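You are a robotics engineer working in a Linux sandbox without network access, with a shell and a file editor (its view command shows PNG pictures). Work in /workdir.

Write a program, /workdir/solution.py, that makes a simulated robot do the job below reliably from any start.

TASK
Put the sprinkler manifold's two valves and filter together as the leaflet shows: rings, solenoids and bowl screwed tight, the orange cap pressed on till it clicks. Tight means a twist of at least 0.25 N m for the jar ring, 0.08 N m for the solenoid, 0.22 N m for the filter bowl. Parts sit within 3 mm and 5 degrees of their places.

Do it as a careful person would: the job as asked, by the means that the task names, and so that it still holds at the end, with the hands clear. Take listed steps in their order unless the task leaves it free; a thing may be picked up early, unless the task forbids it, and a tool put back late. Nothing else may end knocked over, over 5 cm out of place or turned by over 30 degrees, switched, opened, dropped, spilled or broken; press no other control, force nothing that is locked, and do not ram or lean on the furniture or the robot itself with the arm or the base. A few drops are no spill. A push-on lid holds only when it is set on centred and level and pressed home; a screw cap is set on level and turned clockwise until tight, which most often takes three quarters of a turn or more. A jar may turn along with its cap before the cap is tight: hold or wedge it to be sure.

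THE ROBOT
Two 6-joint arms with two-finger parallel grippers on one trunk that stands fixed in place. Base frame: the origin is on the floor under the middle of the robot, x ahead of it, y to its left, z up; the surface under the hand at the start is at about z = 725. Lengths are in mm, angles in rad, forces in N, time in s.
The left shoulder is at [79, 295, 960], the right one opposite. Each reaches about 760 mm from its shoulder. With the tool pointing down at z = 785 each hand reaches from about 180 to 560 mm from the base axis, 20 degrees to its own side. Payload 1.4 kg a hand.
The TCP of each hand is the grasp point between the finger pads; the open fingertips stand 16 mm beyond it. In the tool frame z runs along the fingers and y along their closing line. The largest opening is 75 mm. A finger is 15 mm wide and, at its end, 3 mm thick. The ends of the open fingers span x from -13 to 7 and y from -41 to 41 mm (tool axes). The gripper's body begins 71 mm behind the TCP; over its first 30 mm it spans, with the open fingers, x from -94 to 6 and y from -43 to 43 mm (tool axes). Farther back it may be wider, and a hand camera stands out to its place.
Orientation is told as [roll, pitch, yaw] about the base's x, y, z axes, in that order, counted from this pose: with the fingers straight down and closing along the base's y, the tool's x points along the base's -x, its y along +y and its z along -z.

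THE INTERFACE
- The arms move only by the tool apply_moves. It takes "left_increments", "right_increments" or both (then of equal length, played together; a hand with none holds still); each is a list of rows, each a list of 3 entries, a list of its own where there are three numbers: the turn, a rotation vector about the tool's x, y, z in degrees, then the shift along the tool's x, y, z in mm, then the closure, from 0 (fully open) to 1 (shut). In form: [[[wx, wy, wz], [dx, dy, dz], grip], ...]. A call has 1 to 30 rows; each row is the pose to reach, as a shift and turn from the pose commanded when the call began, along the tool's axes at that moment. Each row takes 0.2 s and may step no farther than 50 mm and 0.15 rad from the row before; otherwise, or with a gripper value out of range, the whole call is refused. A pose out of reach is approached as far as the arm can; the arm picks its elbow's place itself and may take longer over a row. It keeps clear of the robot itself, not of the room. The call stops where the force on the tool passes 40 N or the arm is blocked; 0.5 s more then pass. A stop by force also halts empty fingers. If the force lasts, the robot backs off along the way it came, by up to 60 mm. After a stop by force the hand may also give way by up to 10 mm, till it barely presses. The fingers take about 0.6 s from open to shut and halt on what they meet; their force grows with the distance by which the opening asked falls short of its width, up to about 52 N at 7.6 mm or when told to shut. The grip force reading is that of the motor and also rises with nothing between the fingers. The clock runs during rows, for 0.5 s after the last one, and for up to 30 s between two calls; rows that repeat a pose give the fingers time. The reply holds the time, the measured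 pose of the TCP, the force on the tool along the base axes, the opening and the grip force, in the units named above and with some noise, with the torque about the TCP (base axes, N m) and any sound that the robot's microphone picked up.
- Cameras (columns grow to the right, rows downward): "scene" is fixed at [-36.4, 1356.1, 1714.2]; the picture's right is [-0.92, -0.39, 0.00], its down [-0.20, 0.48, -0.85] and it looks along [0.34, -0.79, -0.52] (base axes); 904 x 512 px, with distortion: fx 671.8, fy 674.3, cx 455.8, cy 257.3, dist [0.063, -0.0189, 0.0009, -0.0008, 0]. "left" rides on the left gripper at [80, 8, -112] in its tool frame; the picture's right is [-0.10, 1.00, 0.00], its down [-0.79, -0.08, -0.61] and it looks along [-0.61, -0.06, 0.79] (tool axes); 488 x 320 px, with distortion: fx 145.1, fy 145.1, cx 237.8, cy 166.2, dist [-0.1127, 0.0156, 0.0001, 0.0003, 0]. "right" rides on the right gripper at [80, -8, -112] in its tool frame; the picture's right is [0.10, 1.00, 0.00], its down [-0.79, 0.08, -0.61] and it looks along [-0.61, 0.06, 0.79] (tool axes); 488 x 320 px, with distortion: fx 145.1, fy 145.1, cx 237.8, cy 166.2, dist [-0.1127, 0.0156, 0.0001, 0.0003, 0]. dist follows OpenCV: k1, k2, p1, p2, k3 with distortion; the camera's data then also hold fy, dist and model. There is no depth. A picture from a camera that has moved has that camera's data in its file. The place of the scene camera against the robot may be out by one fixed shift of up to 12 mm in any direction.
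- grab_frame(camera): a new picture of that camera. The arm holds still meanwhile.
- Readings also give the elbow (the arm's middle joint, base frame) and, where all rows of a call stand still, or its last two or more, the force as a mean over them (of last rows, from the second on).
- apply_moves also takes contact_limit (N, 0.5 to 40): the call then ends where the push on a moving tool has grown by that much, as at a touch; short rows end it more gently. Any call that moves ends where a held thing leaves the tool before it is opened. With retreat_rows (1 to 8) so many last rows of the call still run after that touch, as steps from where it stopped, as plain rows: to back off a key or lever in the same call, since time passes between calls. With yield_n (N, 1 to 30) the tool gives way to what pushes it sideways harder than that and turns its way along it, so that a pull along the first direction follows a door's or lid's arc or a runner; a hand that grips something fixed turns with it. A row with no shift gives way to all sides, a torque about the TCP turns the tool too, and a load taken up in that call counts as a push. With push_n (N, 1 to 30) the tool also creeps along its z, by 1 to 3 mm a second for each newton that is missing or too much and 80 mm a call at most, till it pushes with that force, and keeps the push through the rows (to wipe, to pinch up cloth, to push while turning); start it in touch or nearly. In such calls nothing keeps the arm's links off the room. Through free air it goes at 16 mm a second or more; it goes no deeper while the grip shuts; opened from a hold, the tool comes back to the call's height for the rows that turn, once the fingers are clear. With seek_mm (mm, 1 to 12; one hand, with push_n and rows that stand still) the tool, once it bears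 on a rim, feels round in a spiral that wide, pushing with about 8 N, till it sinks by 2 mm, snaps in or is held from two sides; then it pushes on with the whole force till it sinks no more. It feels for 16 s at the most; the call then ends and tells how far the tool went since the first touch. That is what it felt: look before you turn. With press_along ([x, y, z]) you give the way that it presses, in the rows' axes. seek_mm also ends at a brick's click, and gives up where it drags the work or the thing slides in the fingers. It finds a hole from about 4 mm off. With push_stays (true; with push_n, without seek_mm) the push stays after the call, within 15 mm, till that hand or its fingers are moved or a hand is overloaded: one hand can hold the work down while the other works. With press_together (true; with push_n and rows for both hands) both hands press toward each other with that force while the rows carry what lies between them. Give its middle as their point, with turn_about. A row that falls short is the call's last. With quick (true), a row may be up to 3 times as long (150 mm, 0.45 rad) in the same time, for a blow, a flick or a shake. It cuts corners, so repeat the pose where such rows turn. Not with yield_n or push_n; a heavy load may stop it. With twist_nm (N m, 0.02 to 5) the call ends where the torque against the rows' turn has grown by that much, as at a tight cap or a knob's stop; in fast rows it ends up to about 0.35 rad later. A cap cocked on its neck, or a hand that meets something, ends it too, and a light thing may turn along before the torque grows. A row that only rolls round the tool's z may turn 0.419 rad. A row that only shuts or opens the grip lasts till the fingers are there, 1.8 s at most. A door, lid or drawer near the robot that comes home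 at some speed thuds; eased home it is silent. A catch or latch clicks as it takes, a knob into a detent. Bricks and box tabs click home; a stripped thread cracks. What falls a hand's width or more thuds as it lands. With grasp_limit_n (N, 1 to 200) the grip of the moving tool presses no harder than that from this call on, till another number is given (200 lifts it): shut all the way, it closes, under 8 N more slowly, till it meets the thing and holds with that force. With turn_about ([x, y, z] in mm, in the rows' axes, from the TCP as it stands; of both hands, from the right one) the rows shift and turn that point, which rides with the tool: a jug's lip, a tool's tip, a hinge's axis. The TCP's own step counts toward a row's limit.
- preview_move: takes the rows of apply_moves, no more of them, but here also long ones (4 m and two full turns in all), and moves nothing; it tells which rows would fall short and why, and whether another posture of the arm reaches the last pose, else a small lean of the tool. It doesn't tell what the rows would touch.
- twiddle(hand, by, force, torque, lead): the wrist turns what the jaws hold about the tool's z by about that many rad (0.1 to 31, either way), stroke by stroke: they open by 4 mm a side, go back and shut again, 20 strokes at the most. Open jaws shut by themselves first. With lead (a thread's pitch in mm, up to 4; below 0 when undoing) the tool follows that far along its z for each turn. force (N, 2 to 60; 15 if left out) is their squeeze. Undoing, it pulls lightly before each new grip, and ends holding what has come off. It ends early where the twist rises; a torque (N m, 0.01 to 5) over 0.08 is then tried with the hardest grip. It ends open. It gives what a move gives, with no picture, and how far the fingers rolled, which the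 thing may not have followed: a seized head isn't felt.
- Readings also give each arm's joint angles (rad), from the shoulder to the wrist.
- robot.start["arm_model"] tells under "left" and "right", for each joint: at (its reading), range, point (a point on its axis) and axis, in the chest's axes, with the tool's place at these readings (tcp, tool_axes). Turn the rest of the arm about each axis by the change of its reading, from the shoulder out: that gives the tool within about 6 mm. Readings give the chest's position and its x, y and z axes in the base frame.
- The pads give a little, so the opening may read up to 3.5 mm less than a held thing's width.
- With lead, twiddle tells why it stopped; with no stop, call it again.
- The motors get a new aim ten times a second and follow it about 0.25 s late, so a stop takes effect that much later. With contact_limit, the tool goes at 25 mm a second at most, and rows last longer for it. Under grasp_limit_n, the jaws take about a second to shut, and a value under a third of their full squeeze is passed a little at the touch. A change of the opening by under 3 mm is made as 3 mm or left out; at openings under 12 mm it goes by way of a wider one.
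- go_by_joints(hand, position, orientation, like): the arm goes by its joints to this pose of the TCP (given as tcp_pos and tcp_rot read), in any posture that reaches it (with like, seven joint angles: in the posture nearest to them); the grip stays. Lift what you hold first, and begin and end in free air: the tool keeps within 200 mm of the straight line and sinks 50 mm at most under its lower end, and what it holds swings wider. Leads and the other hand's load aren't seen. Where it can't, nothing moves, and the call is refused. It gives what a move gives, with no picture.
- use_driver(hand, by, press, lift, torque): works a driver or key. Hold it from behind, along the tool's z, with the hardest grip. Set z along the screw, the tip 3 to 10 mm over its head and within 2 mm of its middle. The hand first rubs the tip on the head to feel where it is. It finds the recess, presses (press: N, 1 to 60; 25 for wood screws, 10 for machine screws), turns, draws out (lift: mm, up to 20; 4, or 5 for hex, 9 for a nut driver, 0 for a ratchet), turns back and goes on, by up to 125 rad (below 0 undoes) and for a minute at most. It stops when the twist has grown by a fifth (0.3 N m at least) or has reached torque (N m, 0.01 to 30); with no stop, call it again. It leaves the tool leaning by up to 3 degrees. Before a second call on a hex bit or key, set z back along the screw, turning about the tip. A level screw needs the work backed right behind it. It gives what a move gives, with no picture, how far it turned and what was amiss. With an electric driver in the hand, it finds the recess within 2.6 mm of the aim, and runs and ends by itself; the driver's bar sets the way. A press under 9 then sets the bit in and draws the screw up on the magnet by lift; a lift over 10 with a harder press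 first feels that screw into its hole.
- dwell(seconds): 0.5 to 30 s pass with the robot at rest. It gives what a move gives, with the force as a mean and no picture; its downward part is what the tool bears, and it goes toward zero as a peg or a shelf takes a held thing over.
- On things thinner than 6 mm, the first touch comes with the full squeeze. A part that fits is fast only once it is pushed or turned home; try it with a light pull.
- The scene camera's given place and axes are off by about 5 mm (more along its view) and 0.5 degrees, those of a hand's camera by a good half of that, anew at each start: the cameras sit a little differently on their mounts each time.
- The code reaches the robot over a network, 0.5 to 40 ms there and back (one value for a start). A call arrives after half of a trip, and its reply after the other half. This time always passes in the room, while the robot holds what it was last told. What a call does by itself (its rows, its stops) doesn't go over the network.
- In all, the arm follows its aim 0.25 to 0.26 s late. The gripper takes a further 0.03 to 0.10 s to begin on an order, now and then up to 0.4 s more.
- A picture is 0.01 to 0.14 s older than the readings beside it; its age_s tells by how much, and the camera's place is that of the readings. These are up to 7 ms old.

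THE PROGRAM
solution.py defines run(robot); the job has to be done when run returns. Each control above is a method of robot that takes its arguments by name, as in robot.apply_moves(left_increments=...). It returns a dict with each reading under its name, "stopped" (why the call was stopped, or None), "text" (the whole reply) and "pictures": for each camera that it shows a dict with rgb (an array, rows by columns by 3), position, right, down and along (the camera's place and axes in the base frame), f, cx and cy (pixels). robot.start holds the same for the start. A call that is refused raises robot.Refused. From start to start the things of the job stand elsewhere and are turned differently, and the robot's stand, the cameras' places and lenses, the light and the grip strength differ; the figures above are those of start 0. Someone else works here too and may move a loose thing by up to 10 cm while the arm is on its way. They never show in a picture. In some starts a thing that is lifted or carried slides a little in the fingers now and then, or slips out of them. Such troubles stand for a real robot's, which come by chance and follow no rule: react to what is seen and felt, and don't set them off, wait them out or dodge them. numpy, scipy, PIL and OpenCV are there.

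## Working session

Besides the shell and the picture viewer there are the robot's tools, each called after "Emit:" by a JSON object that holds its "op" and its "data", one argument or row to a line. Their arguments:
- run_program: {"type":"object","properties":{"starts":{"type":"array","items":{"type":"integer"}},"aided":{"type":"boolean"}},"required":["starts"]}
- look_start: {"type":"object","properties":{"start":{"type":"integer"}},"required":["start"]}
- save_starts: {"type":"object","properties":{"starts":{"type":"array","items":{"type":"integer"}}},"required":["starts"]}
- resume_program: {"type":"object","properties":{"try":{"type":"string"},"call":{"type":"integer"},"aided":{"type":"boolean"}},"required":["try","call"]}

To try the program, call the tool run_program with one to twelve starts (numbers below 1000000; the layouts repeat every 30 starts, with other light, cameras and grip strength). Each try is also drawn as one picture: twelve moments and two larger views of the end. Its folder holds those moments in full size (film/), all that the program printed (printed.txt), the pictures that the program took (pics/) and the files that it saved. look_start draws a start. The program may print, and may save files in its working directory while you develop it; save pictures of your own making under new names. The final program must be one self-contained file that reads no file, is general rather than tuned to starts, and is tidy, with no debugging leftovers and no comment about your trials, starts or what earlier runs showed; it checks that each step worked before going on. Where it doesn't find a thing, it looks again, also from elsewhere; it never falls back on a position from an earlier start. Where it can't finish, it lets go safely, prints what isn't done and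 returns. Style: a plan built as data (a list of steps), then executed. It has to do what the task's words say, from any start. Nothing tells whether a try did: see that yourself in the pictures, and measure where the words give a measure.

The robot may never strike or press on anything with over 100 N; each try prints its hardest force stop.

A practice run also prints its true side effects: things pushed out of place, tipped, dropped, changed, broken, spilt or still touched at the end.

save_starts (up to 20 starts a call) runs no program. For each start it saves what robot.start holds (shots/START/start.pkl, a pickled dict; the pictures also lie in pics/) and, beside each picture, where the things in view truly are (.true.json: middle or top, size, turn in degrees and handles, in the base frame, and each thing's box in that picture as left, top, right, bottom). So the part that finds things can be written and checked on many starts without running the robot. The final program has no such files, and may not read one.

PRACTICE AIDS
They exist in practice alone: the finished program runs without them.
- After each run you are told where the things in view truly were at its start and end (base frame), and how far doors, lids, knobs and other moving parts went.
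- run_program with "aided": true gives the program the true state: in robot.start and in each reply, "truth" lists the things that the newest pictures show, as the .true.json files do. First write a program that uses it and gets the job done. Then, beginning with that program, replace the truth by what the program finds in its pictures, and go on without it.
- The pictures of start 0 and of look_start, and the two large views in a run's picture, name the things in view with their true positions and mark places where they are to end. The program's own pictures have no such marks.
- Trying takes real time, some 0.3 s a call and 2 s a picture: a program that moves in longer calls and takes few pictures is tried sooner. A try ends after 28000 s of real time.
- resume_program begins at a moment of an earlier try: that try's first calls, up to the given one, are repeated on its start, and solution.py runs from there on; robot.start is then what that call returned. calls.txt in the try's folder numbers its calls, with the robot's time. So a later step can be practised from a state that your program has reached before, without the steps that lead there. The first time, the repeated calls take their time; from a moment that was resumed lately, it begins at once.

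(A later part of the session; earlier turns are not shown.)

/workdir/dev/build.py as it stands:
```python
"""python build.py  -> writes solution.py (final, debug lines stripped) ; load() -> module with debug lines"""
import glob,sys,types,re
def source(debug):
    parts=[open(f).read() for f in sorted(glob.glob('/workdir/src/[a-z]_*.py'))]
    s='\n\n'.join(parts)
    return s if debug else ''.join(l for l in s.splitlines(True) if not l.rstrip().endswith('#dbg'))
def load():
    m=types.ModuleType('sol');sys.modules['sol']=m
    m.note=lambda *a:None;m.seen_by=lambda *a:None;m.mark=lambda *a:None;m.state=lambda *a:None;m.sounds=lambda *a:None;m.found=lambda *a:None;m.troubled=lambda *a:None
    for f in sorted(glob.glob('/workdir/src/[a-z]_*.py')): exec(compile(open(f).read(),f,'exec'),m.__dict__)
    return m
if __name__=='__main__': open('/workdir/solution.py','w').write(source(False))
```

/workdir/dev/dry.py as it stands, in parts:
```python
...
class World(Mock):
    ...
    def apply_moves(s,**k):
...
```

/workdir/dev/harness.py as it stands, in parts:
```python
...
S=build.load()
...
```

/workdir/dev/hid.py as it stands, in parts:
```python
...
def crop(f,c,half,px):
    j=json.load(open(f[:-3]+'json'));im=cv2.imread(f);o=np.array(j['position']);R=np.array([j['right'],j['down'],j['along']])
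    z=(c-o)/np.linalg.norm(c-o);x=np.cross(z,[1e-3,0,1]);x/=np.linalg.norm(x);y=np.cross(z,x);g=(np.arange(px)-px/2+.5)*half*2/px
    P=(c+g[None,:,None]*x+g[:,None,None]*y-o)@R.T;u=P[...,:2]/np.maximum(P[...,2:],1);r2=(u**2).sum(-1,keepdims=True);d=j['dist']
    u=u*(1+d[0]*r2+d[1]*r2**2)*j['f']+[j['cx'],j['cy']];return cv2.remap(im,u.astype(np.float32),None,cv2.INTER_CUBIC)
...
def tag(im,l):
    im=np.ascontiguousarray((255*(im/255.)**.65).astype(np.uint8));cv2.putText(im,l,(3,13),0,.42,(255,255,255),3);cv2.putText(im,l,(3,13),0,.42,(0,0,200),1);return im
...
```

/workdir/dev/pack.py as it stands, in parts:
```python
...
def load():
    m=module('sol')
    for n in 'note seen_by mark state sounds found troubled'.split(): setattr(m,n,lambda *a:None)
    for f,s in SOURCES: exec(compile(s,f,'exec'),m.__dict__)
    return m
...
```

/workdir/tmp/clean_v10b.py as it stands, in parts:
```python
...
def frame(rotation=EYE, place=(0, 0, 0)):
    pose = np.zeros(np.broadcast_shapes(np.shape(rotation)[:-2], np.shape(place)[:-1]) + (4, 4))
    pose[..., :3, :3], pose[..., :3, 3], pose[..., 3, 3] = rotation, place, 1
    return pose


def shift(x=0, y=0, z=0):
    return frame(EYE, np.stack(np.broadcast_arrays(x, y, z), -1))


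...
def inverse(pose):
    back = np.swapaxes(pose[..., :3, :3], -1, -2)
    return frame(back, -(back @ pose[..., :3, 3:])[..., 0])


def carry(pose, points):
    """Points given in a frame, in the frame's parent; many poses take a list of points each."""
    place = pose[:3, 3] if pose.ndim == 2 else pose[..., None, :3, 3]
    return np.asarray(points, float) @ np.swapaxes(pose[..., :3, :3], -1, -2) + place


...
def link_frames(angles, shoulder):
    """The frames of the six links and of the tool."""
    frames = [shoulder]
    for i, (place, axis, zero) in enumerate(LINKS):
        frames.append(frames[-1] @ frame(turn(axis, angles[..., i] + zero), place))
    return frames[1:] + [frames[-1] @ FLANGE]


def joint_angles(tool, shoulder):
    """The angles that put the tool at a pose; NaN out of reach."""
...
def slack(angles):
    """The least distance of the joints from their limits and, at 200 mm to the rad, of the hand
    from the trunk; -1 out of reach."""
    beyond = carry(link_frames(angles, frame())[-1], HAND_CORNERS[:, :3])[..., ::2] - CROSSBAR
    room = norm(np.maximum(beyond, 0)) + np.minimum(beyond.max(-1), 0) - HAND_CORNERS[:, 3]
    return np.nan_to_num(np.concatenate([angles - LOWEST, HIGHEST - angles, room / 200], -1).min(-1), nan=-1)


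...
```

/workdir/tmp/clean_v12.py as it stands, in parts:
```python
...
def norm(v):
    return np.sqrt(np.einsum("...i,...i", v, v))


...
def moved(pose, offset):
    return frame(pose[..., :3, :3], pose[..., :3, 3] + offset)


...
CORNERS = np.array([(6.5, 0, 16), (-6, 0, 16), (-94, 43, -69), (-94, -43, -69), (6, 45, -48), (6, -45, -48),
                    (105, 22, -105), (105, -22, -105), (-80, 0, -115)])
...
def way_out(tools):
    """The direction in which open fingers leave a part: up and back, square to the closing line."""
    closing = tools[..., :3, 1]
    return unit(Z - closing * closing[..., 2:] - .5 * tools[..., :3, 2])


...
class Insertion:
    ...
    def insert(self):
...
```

View /workdir/tmp/a.jpg

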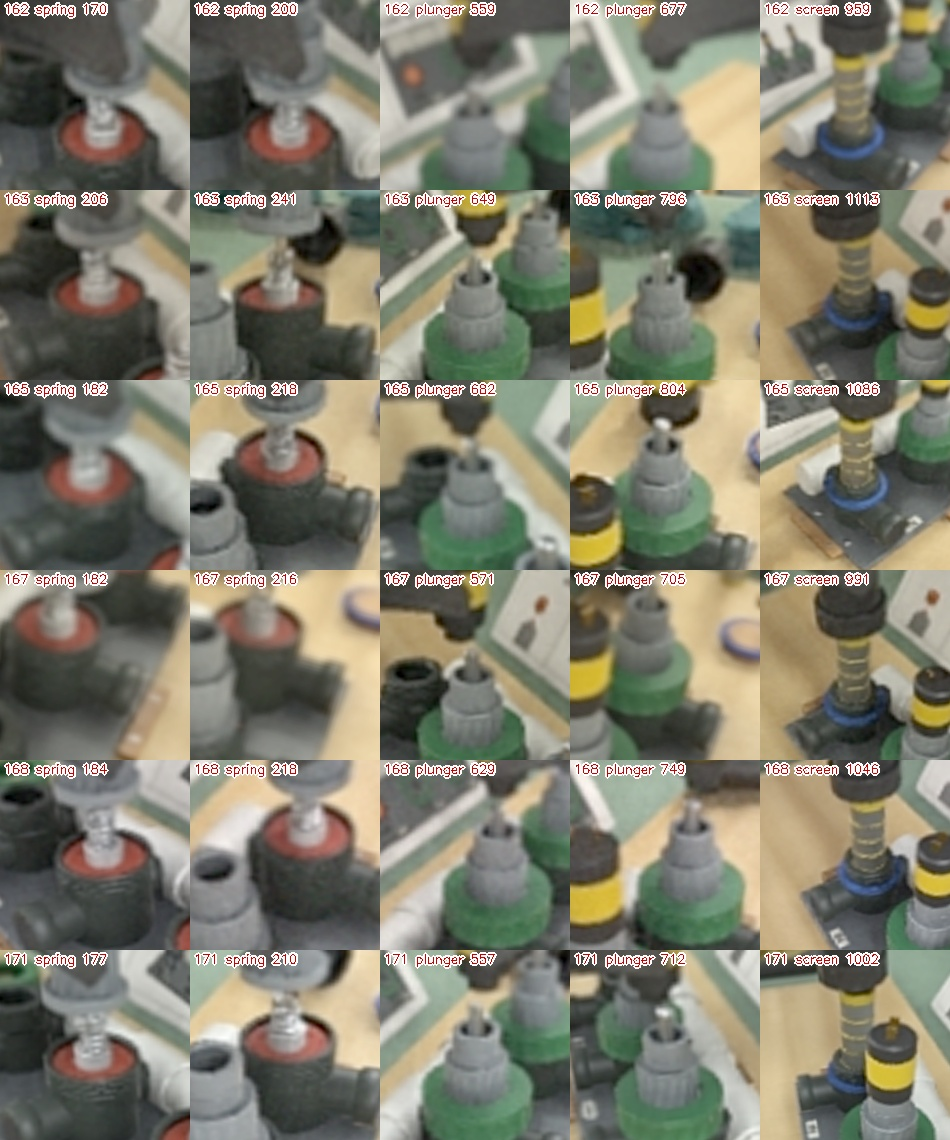

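View /workdir/tmp/b.jpg

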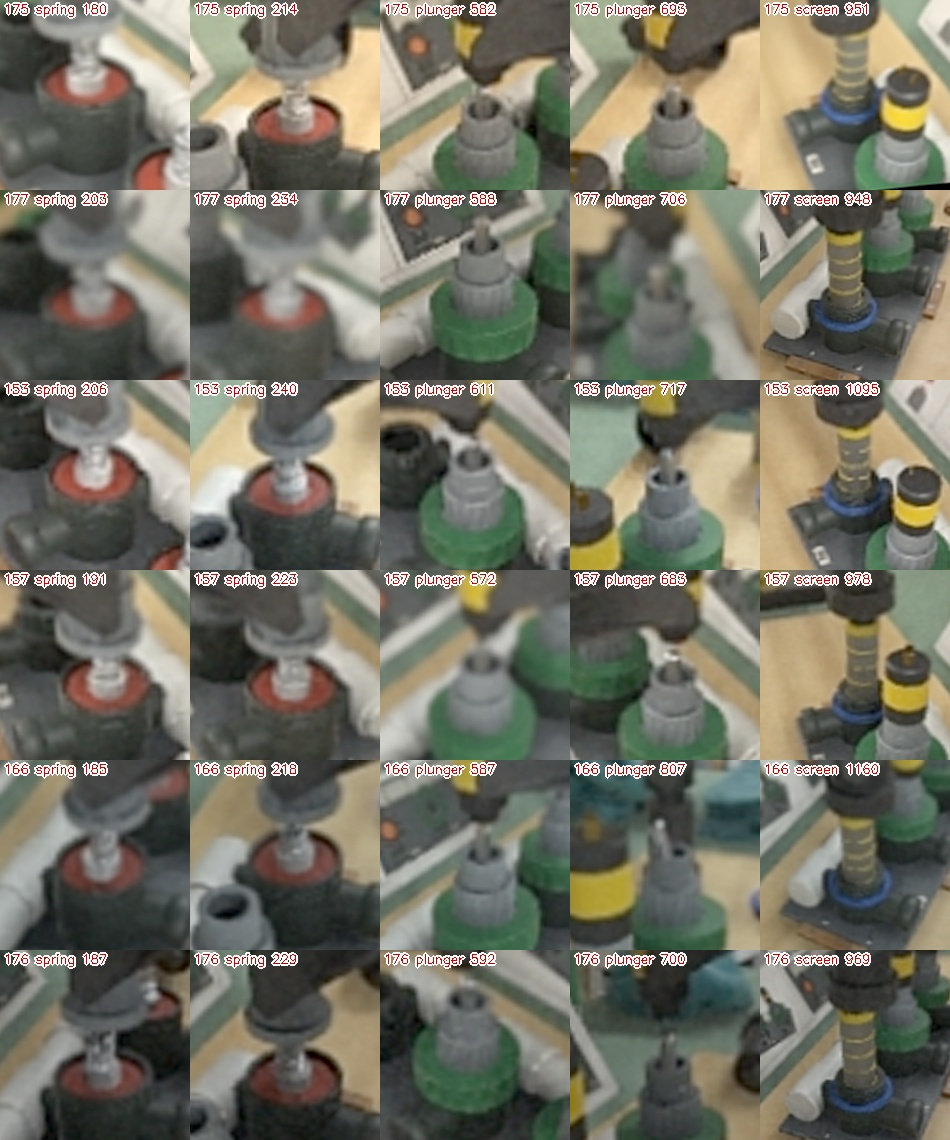

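```bash
cd /workdir/dev; COLS=8 PX=160 python raw.py 39_166 715 835 583 -186 835 45; cp ../tmp/a.jpg ../tmp/b.jpg; COLS=8 PX=160 python raw.py 39_167 690 815 582 -186 835 110; awk '$1>=690 && $1<=815 {printf "%s:%s%s ", $1,$2,substr($4,1,2)}' ../runs/039_start167/calls.txt; cat ../runs/039_start167/printed.txt
```

```text
[716, 723, 728, 733, 738, 741, 743, 745, 747, 750, 755, 759, 765, 767, 770, 775, 779, 780, 785, 786, 794, 795, 798, 799, 806, 807, 816, 817, 823, 824, 832, 833]
[691, 697, 704, 709, 714, 719, 722, 724, 726, 728, 731, 737, 739, 742, 747, 749, 752, 756, 761, 762, 767, 768, 775, 776, 785, 788, 790, 796, 802, 809, 815]
690:1170.4gr 691:1173.2ap 692:1173.3gr 693:1176.5ap 694:1182.3ap 695:1182.4gr 696:1184.3ap 697:1186.2ap 698:1187.8ap 699:1187.8gr 700:1189.4ap 701:1196.0ap 702:1196.8ap 703:1201.3ap 704:1201.4gr 705:1201.5gr 706:1203.0ap 707:1205.0ap 708:1205.9ap 709:1205.9gr 710:1206.1gr 711:1207.4ap 712:1209.3ap 713:1210.9ap 714:1212.4ap 715:1213.7ap 716:1214.5ap 717:1214.5gr 718:1214.7gr 719:1218.8ap 720:1219.5ap 721:1220.3go 722:1224.8ap 723:1226.3ap 724:1227.0ap 725:1228.0ap 726:1229.5ap 727:1229.5gr 728:1231.3ap 729:1236.5ap 730:1236.5gr 731:1238.2ap 732:1238.2gr 733:1240.1ap 734:1246.1ap 735:1246.8ap 736:1247.7ap 737:1251.8ap 738:1251.9gr 739:1253.8ap 740:1257.7ap 741:1258.4ap 742:1259.4ap 743:1263.5ap 744:1263.5gr 745:1265.4ap 746:1270.2ap 747:1270.9ap 748:1271.8ap 749:1276.0ap 750:1276.0gr 751:1277.7ap 752:1282.8ap 753:1283.5ap 754:1284.5ap 755:1288.8ap 756:1288.8gr 757:1290.5ap 758:1294.4ap 759:1295.2ap 760:1296.1ap 761:1300.2ap 762:1300.3gr 763:1302.0ap 764:1307.5ap 765:1308.2ap 766:1309.1ap 767:1313.3ap 768:1313.3gr 769:1315.0ap 770:1321.1ap 771:1321.8ap 772:1322.8ap 773:1326.9ap 774:1327.0gr 775:1328.8ap 776:1334.5ap 777:1335.2ap 778:1336.1ap 779:1340.3ap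 780:1340.4gr 781:1342.0ap 782:1344.9ap 783:1345.6ap 784:1346.9ap 785:1347.0gr 786:1348.8ap 787:1349.8ap 788:1351.2ap 789:1352.1ap 790:1352.1gr 791:1353.8ap 792:1354.8ap 793:1355.7ap 794:1356.7ap 795:1356.7gr 796:1358.8ap 797:1361.5ap 798:1361.5gr 799:1364.4ap 800:1364.4gr 801:1367.2ap 802:1367.2gr 803:1370.1ap 804:1370.1gr 805:1373.0ap 806:1374.3ap 807:1374.3gr 808:1376.4ap 809:1378.3ap 810:1380.7ap 811:1383.3ap 812:1385.8ap 813:1388.3ap 814:1391.5ap 815:1394.1ap solenoid, right valve: the hand was stopped
solenoid, right valve: the hand was stopped
The valves and the filter are put together.
```

View /workdir/tmp/b.jpg

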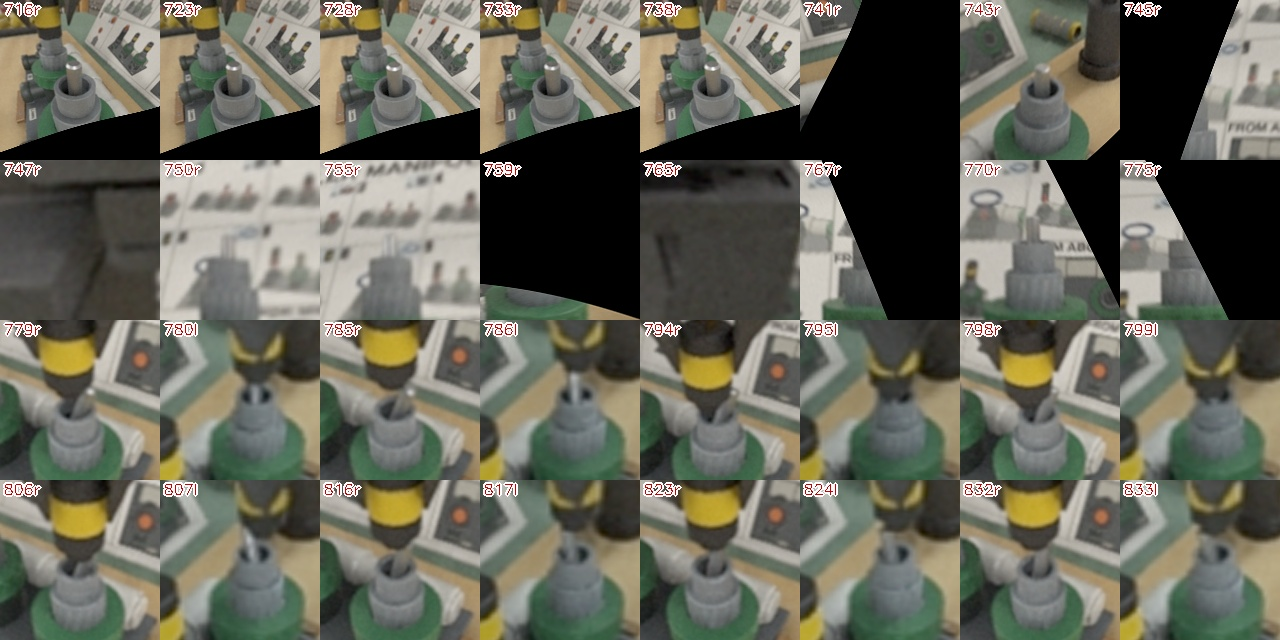

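View /workdir/tmp/a.jpg

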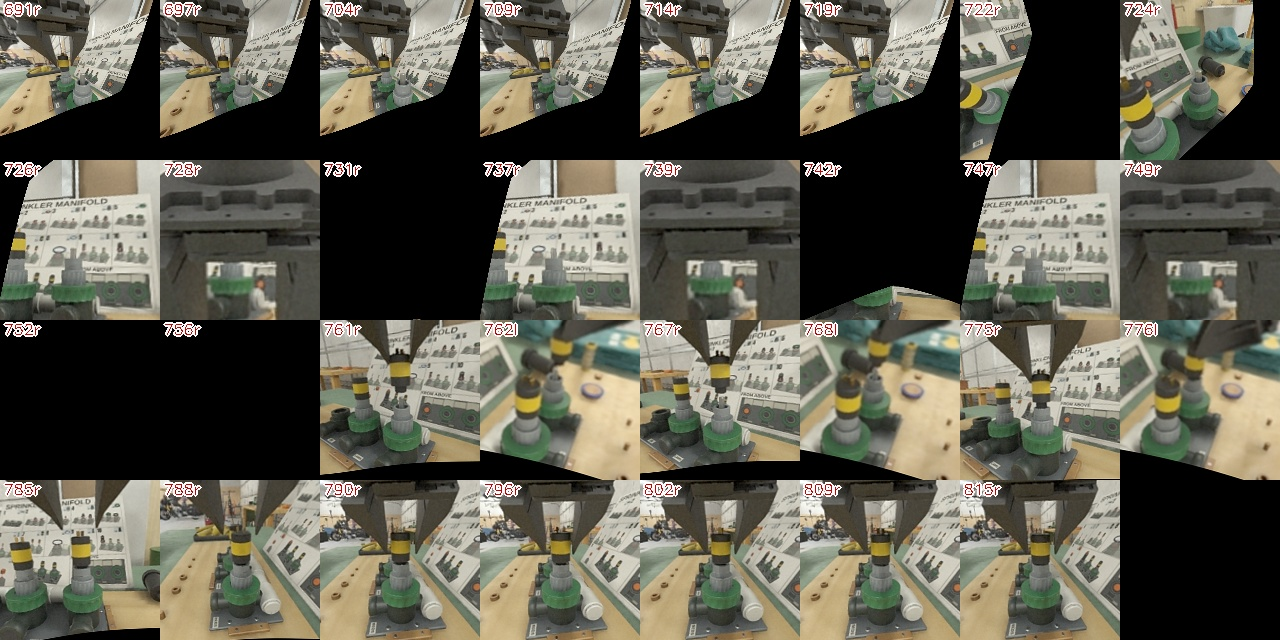

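```bash
cd /workdir/dev; cat > byc.py <<'E'
from hid import *
s,lo,hi=map(int,sys.argv[1:4]);c=np.array(list(map(float,sys.argv[4:7]))) if len(sys.argv)>6 else None;half=float(sys.argv[7]) if len(sys.argv)>7 else 0
D=f'/workdir/runs/{os.environ.get("RUN","039")}_start{s}';G=[int(l.split()[0]) for l in open(D+'/calls.txt') if 'grab_frame' in l]
F=[f for n,f in sorted((int(os.path.basename(f).split('_')[0]),f) for f in glob.glob(D+'/pics/*.png')) if n]
px=int(os.environ.get('PX',200));cols=int(os.environ.get('COLS',6))
ims=[tag(crop(f,c,half,px) if c is not None else cv2.resize(cv2.imread(f)[::-1,::-1],(px*3//2,px)),f"{g}{os.path.basename(f).split('_')[1][0]}") for g,f in zip(G,F) if lo<=g<=hi]
while len(ims)%cols: ims.append(ims[0]*0)
cv2.imwrite('/workdir/tmp/'+os.environ.get('OUT','a')+'.jpg',np.vstack([np.hstack(ims[k:k+cols]) for k in range(0,len(ims),cols)]))
E
OUT=b COLS=7 PX=180 python byc.py 166 766 830 583 -186 835 42; COLS=5 PX=200 python byc.py 167 660 700;  awk '$1>=660 && $1<=704 {printf "%s:%s%s ", $1,$2,substr($4,1,2)}' ../runs/039_start167/calls.txt
```

```text
660:1111.6ap 661:1112.5ap 662:1113.5ap 663:1113.5gr 664:1115.6ap 665:1117.4ap 666:1117.4gr 667:1120.2ap 668:1120.3gr 669:1124.2ap 670:1124.2gr 671:1127.0ap 672:1127.1gr 673:1129.0ap 674:1134.7ap 675:1134.8gr 676:1137.4ap 677:1139.0ap 678:1145.5ap 679:1146.5ap 680:1146.5gr 681:1149.4ap 682:1149.4gr 683:1152.6ap 684:1159.2ap 685:1159.2gr 686:1161.5ap 687:1163.0ap 688:1169.6ap 689:1170.3ap 690:1170.4gr 691:1173.2ap 692:1173.3gr 693:1176.5ap 694:1182.3ap 695:1182.4gr 696:1184.3ap 697:1186.2ap 698:1187.8ap 699:1187.8gr 700:1189.4ap 701:1196.0ap 702:1196.8ap 703:1201.3ap 704:1201.4gr 
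```

View /workdir/tmp/b.jpg

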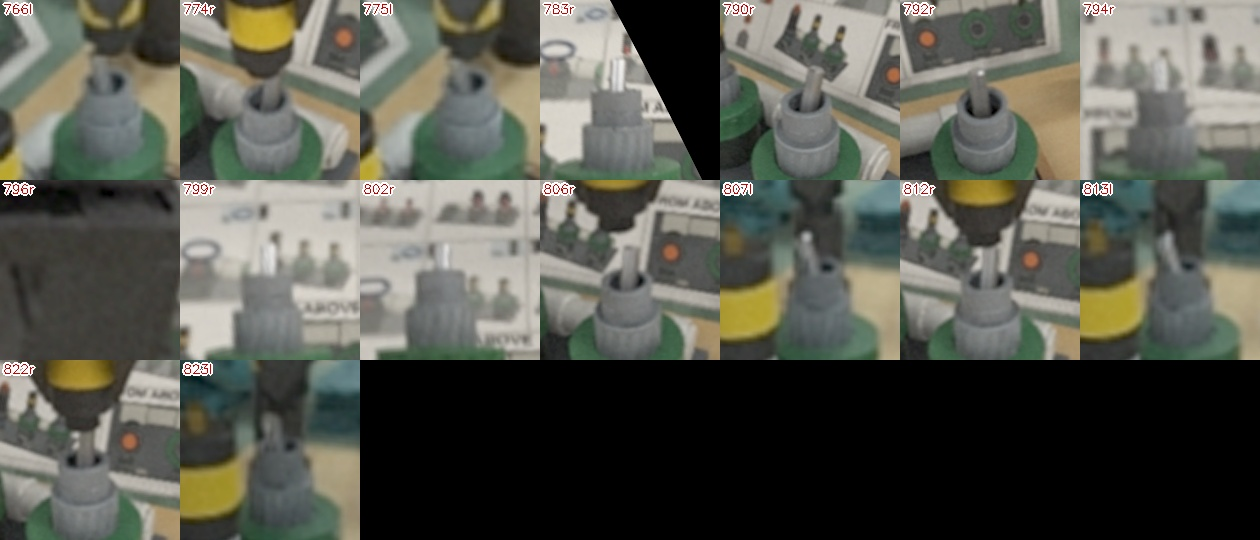

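View /workdir/tmp/a.jpg

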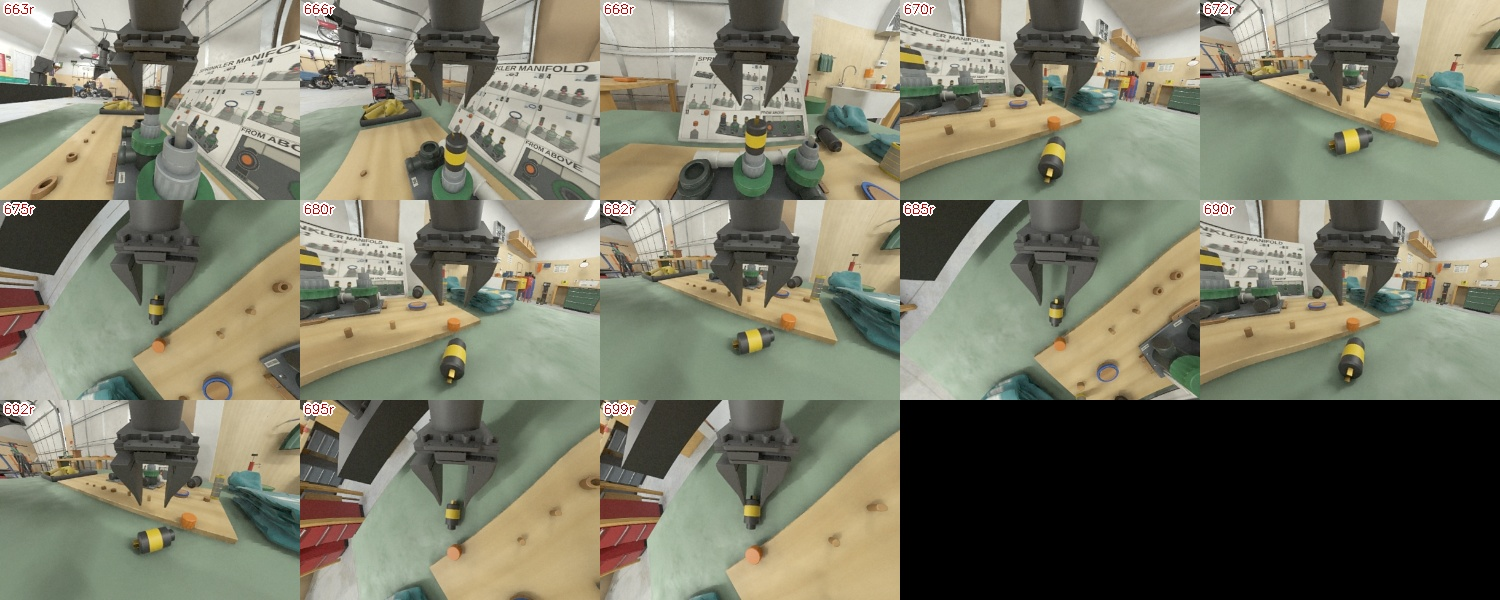

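```bash
cd /workdir/dev; cat > t107.py <<'E'
from harness import *
import glob
D='/workdir/runs/039_start167';G=[int(l.split()[0]) for l in open(D+'/calls.txt') if 'grab_frame' in l]
F=[f for n,f in sorted((int(os.path.basename(f).split('_')[0]),f) for f in glob.glob(D+'/pics/*.png')) if n]
def cam(f):
    j=json.load(open(f[:-3]+'json'));return S.frame(np.array([j['right'],j['down'],j['along']]).T,j['position'])
mount=S.frame(np.array([[.10,1,0],[-.79,.08,-.61],[-.61,.06,.79]]).T,(80,-8,-112))
u,_,v=np.linalg.svd(mount[:3,:3]);mount[:3,:3]=u@v
sh=S.shift(60,-300,960)
for g,f in zip(G,F):
    if g in(675,685,695,699):
        T=cam(f)@S.inverse(mount);a=S.joint_angles(T,sh)
        print(g,os.path.basename(f),'tcp',T[:3,3],'z',T[:3,2],'y',T[:3,1],'x',T[:3,0],'angles',a,'slack',S.slack(a))
        print('   corners z rel tcp',(S.carry(T,S.CORNERS)-T[:3,3])[:,2])
        print('   links',[np.round(fr[:3,3]) for fr in S.link_frames(a,sh)])
E
python t107.py; sed -n 140,175p ../src/h_plan.py
```

```text
675 731_right.png tcp [ 335.   -297.61  762.12] z [ 0.34 -0.54 -0.77] y [-0.63 -0.74  0.24] x [ 0.7  -0.41  0.59] angles [ 0.53  0.56  2.6  -0.03 -0.69  1.99] slack 0.06831904584397464
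   corners z rel tcp [ -8.52 -15.88   8.12 -12.41  51.32  29.84 148.17 137.67  41.61]
   links [array([  60., -300.,  960.]), array([  77., -290.,  960.]), array([ 198., -220., 1184.]), array([ 247., -191.,  939.]), array([ 249., -190.,  865.]), array([ 249., -190.,  865.]), array([ 335., -298.,  762.])]
685 742_right.png tcp [ 324.77 -293.2   765.89] z [ 0.48 -0.5  -0.72] y [-0.67 -0.74  0.07] x [ 0.57 -0.45  0.69] angles [ 0.6   0.59  2.73 -0.32 -0.76  1.89] slack 0.0631103148623319
   corners z rel tcp [ -7.02 -15.65 -12.08 -18.51  42.03  35.3  149.68 146.39  27.46]
   links [array([  60., -300.,  960.]), array([  76., -289.,  960.]), array([ 197., -206., 1180.]), array([ 211., -196.,  928.]), array([ 220., -190.,  855.]), array([ 220., -190.,  855.]), array([ 325., -293.,  766.])]
695 752_right.png tcp [ 338.85 -285.78  767.87] z [ 0.12 -0.56 -0.82] y [-0.6  -0.7   0.39] x [ 0.79 -0.45  0.42] angles [ 0.51  0.56  2.36  0.43 -0.57  1.95] slack 0.10572174820831526
   corners z rel tcp [-10.44 -15.65  34.14   0.79  59.4   24.5  138.64 121.58  61.11]
   links [array([  60., -300.,  960.]), array([  77., -290.,  960.]), array([ 199., -222., 1184.]), array([ 298., -166.,  959.]), array([ 284., -173.,  886.]), array([ 284., -173.,  886.]), array([ 339., -286.,  768.])]
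699 756_right.png tcp [ 338.57 -295.44  746.03] z [ 0.11 -0.56 -0.82] y [-0.6  -0.7   0.39] x [ 0.79 -0.45  0.41] angles [ 0.48  0.63  2.38  0.32 -0.58  1.99] slack 0.06437994338098485
   corners z rel tcp [-10.47 -15.63  34.76   1.05  59.58  24.3  138.3  121.05  61.5 ]
   links [array([  60., -300.,  960.]), array([  78., -291.,  960.]), array([ 217., -218., 1173.]), array([ 297., -177.,  937.]), array([ 285., -183.,  865.]), array([ 285., -183.,  865.]), array([ 339., -295.,  746.])]
    def tool(self, a, g):
        return self.tools(g, self.with_sweep(self.costs[a, g]).argmin())

    def best(self, sweep):
        """The cheapest grip that is free to sweep so far: its cost and a leg that goes nowhere."""
        self.sweep = sweep
        self.least = self.with_sweep(self.costs).min(-1)
        while np.isfinite(self.least).any():
            costs = self.least + self.grips.costs
            a, g = np.unravel_index(costs.argmin(), costs.shape)
            if self.checked[a, g]:
                tool = self.tool(a, g)
                return costs[a, g], Leg(self.bench.arms[a], self.grips.radii[g], tool, tool, self.pose, True)
            self.check(a, g)
        return np.inf, None


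@dataclass
class Leg:
    """One carry of a part, with the tool's poses for taking it and for setting it down."""
    arm: Arm
    radius: float
    take: np.ndarray
    put: np.ndarray
    target: np.ndarray
    last: bool


def turned_over(kind, pose):
    return pose @ frame(turn(X, np.pi), Z * kind.length)


def resting_poses(kind):
    """The ways in which a part lies still on a level floor at the origin, standing first."""
    r, z = kind.shape.corners.T
    hull = cv2.convexHull(np.c_[r, z].astype(np.float32))[:, 0].astype(float)
```

```bash
cd /workdir; cmp solution.py tmp/clean_v12.py && cat > solution.py <<'E'
import sys; sys.path.insert(0,'/workdir/dev')
import e40
def run(robot): e40.run(robot)
E
cat > dev/e40.py <<'E'
from harness import *
def run(robot):
    print(robot.start['text'][:1200])
    r=robot.dwell(seconds=.5)
    def pose(r): return S.frame(S.Rotation.from_euler('xyz',r['right_tcp_rot']).as_matrix()@S.FINGERS_DOWN,r['right_tcp_pos'])
    T=pose(r);print('pose',T[:3,3],T[:3,2],r['right_wrist_force'],r['right_moment'])
    print([(t['name'],t['centre']) for t in r.get('truth') or [] if t['name']=='solenoid' and 'centre' in t])
    way=S.way_out(T)
    for k in range(14):
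        T=pose(r) if k==0 or r['stopped'] else C
        d=-3*way if k>=2 else 6*way
        C=S.moved(T,d)
        r=robot.apply_moves(right_increments=[[[0,0,0],(T[:3,:3].T@d).tolist(),.5]]*4)
        P=pose(r);F=np.array(r['right_wrist_force']);M=np.array(r['right_moment'])
        print(k,P[:3,3],'cmd',C[:3,3],'F',F,'M',M,'corner',(S.carry(P,S.CORNERS[[1,2,3]])-P[:3,3]).round().tolist(),r['stopped'])
        if S.norm(F)>28 or r['stopped']: break
E
```

```text
(no output)
```

Emit:
{"op": "resume_program", "data": {
  "try": "039_start167",
  "call": 676,
  "aided": true
}}

```text
start 167: the program ran to its end; ended at 1149 s after 9 calls; force stops 1, the hardest at 46 N; side effects: none; picture: runs/040_start167/film.png
truly, at the start (base frame, mm): diaphragm middle [452.0, 111.0, 750.0], turned 96.0 degrees; spring middle [360.0, -32.0, 734.0], turned 178.0 degrees; bonnet middle [377.0, 163.0, 748.0], turned -132.0 degrees; plunger middle [342.0, -100.0, 740.0], turned 81.0 degrees; diaphragm middle [376.0, 72.0, 738.0], turned -34.0 degrees; spring middle [482.0, -273.0, 746.0], turned -73.0 degrees; bonnet middle [530.0, 104.0, 760.0], turned -90.0 degrees; plunger middle [364.0, -106.0, 740.0], turned 159.0 degrees; gasket middle [532.0, -312.0, 747.0], turned -90.0 degrees; filter screen middle [570.0, -412.0, 772.0], turned -127.0 degrees; jar ring middle [496.0, 211.0, 746.0], turned 48.0 degrees; solenoid middle [334.0, 15.0, 738.0], turned -141.0 degrees; jar ring middle [628.0, 96.0, 746.0], turned -90.0 degrees; solenoid middle [349.0, -313.0, 738.0], turned -134.0 degrees; filter bowl middle [665.0, -342.0, 756.0], turned 74.0 degrees; flush cap middle [403.0, -348.0, 744.0], turned 169.0 degrees
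truly, at the end (base frame, mm): diaphragm middle [580.0, -100.0, 786.0], turned 106.0 degrees; spring middle [581.0, -187.0, 801.0], turned 129.0 degrees; bonnet middle [580.0, -186.0, 807.0], turned -166.0 degrees; plunger middle [580.0, -185.0, 829.0], turned 36.0 degrees; diaphragm middle [581.0, -186.0, 786.0], turned -90.0 degrees; bonnet middle [581.0, -100.0, 807.0], turned -109.0 degrees; gasket middle [532.0, -312.0, 747.0], turned -90.0 degrees; filter screen middle [570.0, -412.0, 772.0], turned -127.0 degrees; jar ring middle [580.0, -99.0, 786.0], turned 3.0 degrees; solenoid middle [581.0, -100.0, 848.0], turned 164.0 degrees; jar ring middle [580.0, -185.0, 786.0], turned -133.0 degrees; solenoid middle [349.0, -313.0, 738.0], turned -134.0 degrees; filter bowl middle [665.0, -342.0, 756.0], turned 74.0 degrees; flush cap middle [403.0, -348.0, 744.0], turned 169.0 degrees; yellow towel middle [495.0, 392.0, 749.0], its own corners [[603.0, 382.0, 730.0], [556.0, 481.0, 730.0], [395.0, 440.0, 774.0], [453.0, 274.0, 747.0]], 23% lying open; manifold board middle [540.0, -100.0, 738.0], turned -90.0 degrees
time_s: 1137.4
left_tcp_pos: [295.7, 448.3, 933.8]
left_tcp_rot: [0.069, -0.059, 0.342]
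left_wrist_force: [-0.7, -0.6, 0.1]
left_moment: [-0.04, -0.01, -0.02]
left_opening: 40.0
left_gripper_force: 0.2
left_joint angles: [-0.501, 0.14, 0.0, 1.854, 1.08, 1.63, -0.159]
left_elbow: [110.1, 327.1, 1221.0]
right_tcp_pos: [339.7, -300.9, 746.7]
right_tcp_rot: [0.302, 0.636, 2.613]
right_wrist_force: [-2.1, -0.1, 4.3]
right_moment: [0.78, 0.41, 0.19]
right_opening: 38.0
right_gripper_force: 0.1
right_joint angles: [0.51, 0.642, 0.0, 2.583, -0.127, 2.264, -2.019]
right_elbow: [216.1, -212.8, 1171.0]
right joints allow a turn about the tool's z of: [4.363, 0.0]
chest position: [-0.1, 0.2, 960.0]
chest axes: [[1.0, 0.0, 0.0001], [0.0, 1.0, -0.0001], [-0.0001, 0.0001, 1.0]]
stops so far: 1, the hardest at 46 N
stopped in row 5 (right hand): the force on the tool passed its limit at 46 N (the readings are from after the stop); the commanded pose is now the measured one
pose [ 338.8 -301.4  747.6] [ 0.34 -0.54 -0.77] [0.8, 0.0, -3.3] [0.03, -0.06, 0.01]
[('solenoid', [581.0, -100.0, 848.0]), ('solenoid', [349.0, -313.0, 738.0])]
0 [ 338.7 -299.1  753. ] cmd [ 338.73 -299.48  753.29] F [ 1.2 -0.6 -3.5] M [0.03 0.02 0.01] corner [[1.0, -6.0, -16.0], [-116.0, 44.0, 8.0], [-62.0, 107.0, -13.0]] None
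1 [ 338.5 -297.2  758.4] cmd [ 338.65 -297.57  758.97] F [ 0.4 -0.5 -3.1] M [0.04 0.01 0.02] corner [[1.0, -6.0, -16.0], [-116.0, 44.0, 8.0], [-62.0, 107.0, -13.0]] None
2 [ 339.  -297.8  756.5] cmd [ 338.69 -298.52  756.13] F [-0.6  0.   2.6] M [-0.03  0.    0.02] corner [[1.0, -6.0, -16.0], [-116.0, 44.0, 8.0], [-61.0, 107.0, -13.0]] None
3 [ 338.7 -299.2  753.6] cmd [ 338.73 -299.48  753.29] F [0.2 1.1 1.8] M [-0.02  0.01 -0.01] corner [[1.0, -6.0, -16.0], [-116.0, 44.0, 8.0], [-61.0, 107.0, -13.0]] None
4 [ 338.4 -300.2  750.8] cmd [ 338.76 -300.44  750.44] F [-0.9  0.5  2.8] M [ 0.    0.05 -0.03] corner [[1.0, -6.0, -16.0], [-116.0, 44.0, 8.0], [-61.0, 107.0, -13.0]] None
5 [ 338.5 -301.   748.3] cmd [ 338.8 -301.4  747.6] F [0.6 0.6 1. ] M [ 0.01  0.   -0.03] corner [[1.0, -6.0, -16.0], [-116.0, 44.0, 8.0], [-61.0, 107.0, -13.0]] None
6 [ 338.5 -302.2  746.4] cmd [ 338.84 -302.36  744.76] F [-2.6  1.4 14.2] M [1.55 0.87 0.31] corner [[1.0, -6.0, -16.0], [-116.0, 44.0, 7.0], [-61.0, 107.0, -13.0]] None
7 [ 338.3 -302.5  745.9] cmd [ 338.87 -303.32  741.91] F [-6.8  0.2 33.2] M [3.62 1.91 0.77] corner [[1.0, -6.0, -16.0], [-116.0, 45.0, 7.0], [-61.0, 108.0, -13.0]] None
```

```bash
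cd /workdir; cp tmp/clean_v12.py solution.py; cat runs/040*/printed.txt | cut -c1-330; sed -n 175,289p src/h_plan.py
```

```text
time_s: 1137.4
left_tcp_pos: [295.7, 448.3, 933.8]
left_tcp_rot: [0.069, -0.059, 0.342]
left_wrist_force: [-0.7, -0.6, 0.1]
left_moment: [-0.04, -0.01, -0.02]
left_opening: 40.0
left_gripper_force: 0.2
left_joint angles: [-0.501, 0.14, 0.0, 1.854, 1.08, 1.63, -0.159]
left_elbow: [110.1, 327.1, 1221.0]
right_tcp_pos: [339.7, -300.9, 746.7]
right_tcp_rot: [0.302, 0.636, 2.613]
right_wrist_force: [-2.1, -0.1, 4.3]
right_moment: [0.78, 0.41, 0.19]
right_opening: 38.0
right_gripper_force: 0.1
right_joint angles: [0.51, 0.642, 0.0, 2.583, -0.127, 2.264, -2.019]
right_elbow: [216.1, -212.8, 1171.0]
right joints allow a turn about the tool's z of: [4.363, 0.0]
chest position: [-0.1, 0.2, 960.0]
chest axes: [[1.0, 0.0, 0.0001], [0.0, 1.0, -0.0001], [-0.0001, 0.0001, 1.0]]
stops so far: 1, the hardest at 46 N
stopped in row 5 (right hand): the force on the tool passed its limit at 46 N (the readings are from after the stop); the commanded pose is now the measured one
pose [ 338.8 -301.4  747.6] [ 0.34 -0.54 -0.77] [0.8, 0.0, -3.3] [0.03, -0.06, 0.01]
[('solenoid', [581.0, -100.0, 848.0]), ('solenoid', [349.0, -313.0, 738.0])]
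0 [ 338.7 -299.1  753. ] cmd [ 338.73 -299.48  753.29] F [ 1.2 -0.6 -3.5] M [0.03 0.02 0.01] corner [[1.0, -6.0, -16.0], [-116.0, 44.0, 8.0], [-62.0, 107.0, -13.0]] None
1 [ 338.5 -297.2  758.4] cmd [ 338.65 -297.57  758.97] F [ 0.4 -0.5 -3.1] M [0.04 0.01 0.02] corner [[1.0, -6.0, -16.0], [-116.0, 44.0, 8.0], [-62.0, 107.0, -13.0]] None
2 [ 339.  -297.8  756.5] cmd [ 338.69 -298.52  756.13] F [-0.6  0.   2.6] M [-0.03  0.    0.02] corner [[1.0, -6.0, -16.0], [-116.0, 44.0, 8.0], [-61.0, 107.0, -13.0]] None
3 [ 338.7 -299.2  753.6] cmd [ 338.73 -299.48  753.29] F [0.2 1.1 1.8] M [-0.02  0.01 -0.01] corner [[1.0, -6.0, -16.0], [-116.0, 44.0, 8.0], [-61.0, 107.0, -13.0]] None
4 [ 338.4 -300.2  750.8] cmd [ 338.76 -300.44  750.44] F [-0.9  0.5  2.8] M [ 0.    0.05 -0.03] corner [[1.0, -6.0, -16.0], [-116.0, 44.0, 8.0], [-61.0, 107.0, -13.0]] None
5 [ 338.5 -301.   748.3] cmd [ 338.8 -301.4  747.6] F [0.6 0.6 1. ] M [ 0.01  0.   -0.03] corner [[1.0, -6.0, -16.0], [-116.0, 44.0, 8.0], [-61.0, 107.0, -13.0]] None
6 [ 338.5 -302.2  746.4] cmd [ 338.84 -302.36  744.76] F [-2.6  1.4 14.2] M [1.55 0.87 0.31] corner [[1.0, -6.0, -16.0], [-116.0, 44.0, 7.0], [-61.0, 107.0, -13.0]] None
7 [ 338.3 -302.5  745.9] cmd [ 338.87 -303.32  741.91] F [-6.8  0.2 33.2] M [3.62 1.91 0.77] corner [[1.0, -6.0, -16.0], [-116.0, 45.0, 7.0], [-61.0, 108.0, -13.0]] None
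    hull = cv2.convexHull(np.c_[r, z].astype(np.float32))[:, 0].astype(float)
    poses = [frame()]
    for a, b in zip(hull, np.roll(hull, -1, 0)):
        side, centre = unit(b - a), np.array([0, kind.length / 2]) - a
        if min(a[0], b[0]) > 0 and side[1] > .3 and 2 < centre @ side < norm(b - a) - 2:
            pose = frame(turn(Y, np.arctan2(side[1], side[0])))
            poses.append(lowered(kind, moved(pose, -carry(pose, kind.shape.middle))))
    return poses


def level_poses(kind):
    """The same, after the one on its head."""
    return [lowered(kind, turned_over(kind, frame()))] + resting_poses(kind)


def lowered(kind, pose, floor=0.):
    """The pose, moved up or down till the part touches a level floor."""
    r, z = kind.shape.corners.T
    lowest = pose[2, 3] + (z * pose[2, 2] - r * norm(pose[2, :2])).min()
    return moved(pose, Z * (floor - lowest))


def free_spots(bench, part, count=9):
    """Level places on the table and the board, well apart, with room around them."""
    size = part.kind.shape.radius + 4
    x, y = grid(np.arange(-290, -50, 15.), np.arange(-300, 301, 15.))
    floors = np.where(x < -BOARD_HALF[0], -BOARD_THICK, 0)
    spots = carry(bench.board, np.c_[x, y, floors])
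    things = bench.fixture(part)[1:] + bench.scenery(part)[1:]
    room = gaps(things, spots + 8 * Z, size, 50)
    spots = spots[(room > 8) & (abs(x + BOARD_HALF[0]) > size) & (spots[:, 0] > 280)]
    if not len(spots):
        return []
    worth = gaps(things, spots + 8 * Z, size, 50) - abs(spots[:, 1]) / 15
    chosen = []
    while len(chosen) < count and np.isfinite(worth).any():
        chosen.append(spots[worth.argmax()])
        worth[norm(spots - chosen[-1]) < 55] = -np.inf
    return chosen


def cheapest(layers):
    """The cheapest way through one stance of each layer: its cost and its legs (from, to, arm, grip)."""
    while True:
        grip_costs = layers[0][0].grips.costs
        totals, trail = np.zeros(len(layers[0])), []
        for before, after in zip(layers, layers[1:]):
            leaving = np.array([s.least for s in before]) + totals[:, None, None]
            arriving = np.array([s.least + s.toll for s in after]) + leaving.min(0) + grip_costs
            totals = arriving.min((1, 2))
            trail.append((before, after, leaving.argmin(0), arriving))
        k, legs = totals.argmin(), []
        if not np.isfinite(totals[k]):
            return np.inf, None
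        for before, after, source, arriving in reversed(trail):
            a, g = np.unravel_index(arriving[k].argmin(), arriving[k].shape)
            legs.insert(0, (before[source[a, g]], after[k], a, g))
            k = source[a, g]
        unchecked = [(s, a, g) for *ends, a, g in legs for s in ends if not s.checked[a, g]]
        if not unchecked:
            return totals.min(), legs
        for stance, a, g in unchecked:
            if not stance.checked[a, g]:
                stance.check(a, g)


def first_leg(bench, part, legs):
    note("plan", part.kind.name, [(bench.arms[a].hand, round(np.arctan2(s.grips.tools[g][0, 2], -s.grips.tools[g][2, 2]) / DEG), np.round(carry(s.grips.tools[g], 16 * Z)[2], 1).item(), np.round(t.pose[:3, 2:].T.ravel(), 1).tolist()) for s, t, a, g in legs])  #dbg
    start, stop, a, g = legs[0]
    part.pose = start.pose
    return Leg(bench.arms[a], start.grips.radii[g], start.tool(a, g), stop.tool(a, g), stop.pose, len(legs) == 1)


def plan_leg(bench, part, goal, **demands):
    """The first leg of the best way to bring a part to its goal, by up to two places on the
    bench; None if there is no way."""
    kind, grips, obstacles = part.kind, Grips.of(part.kind), bench.obstacles(part)
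    starts = [Stance(bench, grips, pose, obstacles)
              for pose in [part.pose] + [turned_over(kind, part.pose)] * kind.reversible]
    end = Stance(bench, grips, goal, obstacles, **demands)
    cost, legs = cheapest([starts, [end]])
    if cost > 6:
        wanted = np.isfinite(np.min([s.least for s in starts + [end]], 0))
        stops = []
        for spot in free_spots(bench, part):
            standing, *lying = resting_poses(kind)
            stops.append(Stance(bench, grips, moved(standing, spot), obstacles, wanted, 2))
            if abs(part.axis[2] - 1) > .3:
                leans = (0, -9 * DEG, 9 * DEG) if kind.length < 2 * kind.radius else (0,)
                for pose, lean, heading in product(lying, leans, np.arange(8) * 45 * DEG):
                    pose = lowered(kind, frame(turn(Z, heading) @ turn(Y, lean)) @ pose)
                    stops.append(Stance(bench, grips, moved(pose, spot), obstacles, wanted, 2.5 + 6 * abs(lean)))
        for count in (1, 2):
            if stops and cost > 7 * count - 1:
                cost, legs = min((cost, legs), cheapest([starts] + [stops] * count + [[end]]), key=lambda c: c[0])
    return legs and first_leg(bench, part, legs)


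def plan_aside(bench, part, grips):
    """A leg that takes a part, much as it lies, to a free place on the bench; None if there is no way."""
    obstacles = bench.obstacles(part)
    start = Stance(bench, grips, part.pose, obstacles)
    level = min(level_poses(part.kind), key=lambda pose: abs(pose[2, 2] - part.axis[2]))
    stops = [Stance(bench, grips, moved(frame(turn(Z, heading)) @ level, spot), obstacles, np.isfinite(start.least))
             for spot, heading in product(free_spots(bench, part, 5), np.arange(8) * 45 * DEG)]
    legs = stops and cheapest([[start], stops])[1]
    return replace(first_leg(bench, part, legs), last=False) if legs else None


def in_the_way(bench, part):
    """The loose parts without any one of which a part could be taken, the nearest first."""
    for other in sorted(bench.parts, key=lambda other: norm(other.middle - part.middle)):
        if other is not part and not other.port and norm(other.middle - part.middle) < 200:
            if Stance(bench, Grips.of(part.kind), part.pose, bench.obstacles(part, other)).best(0)[1]:
                yield other
```

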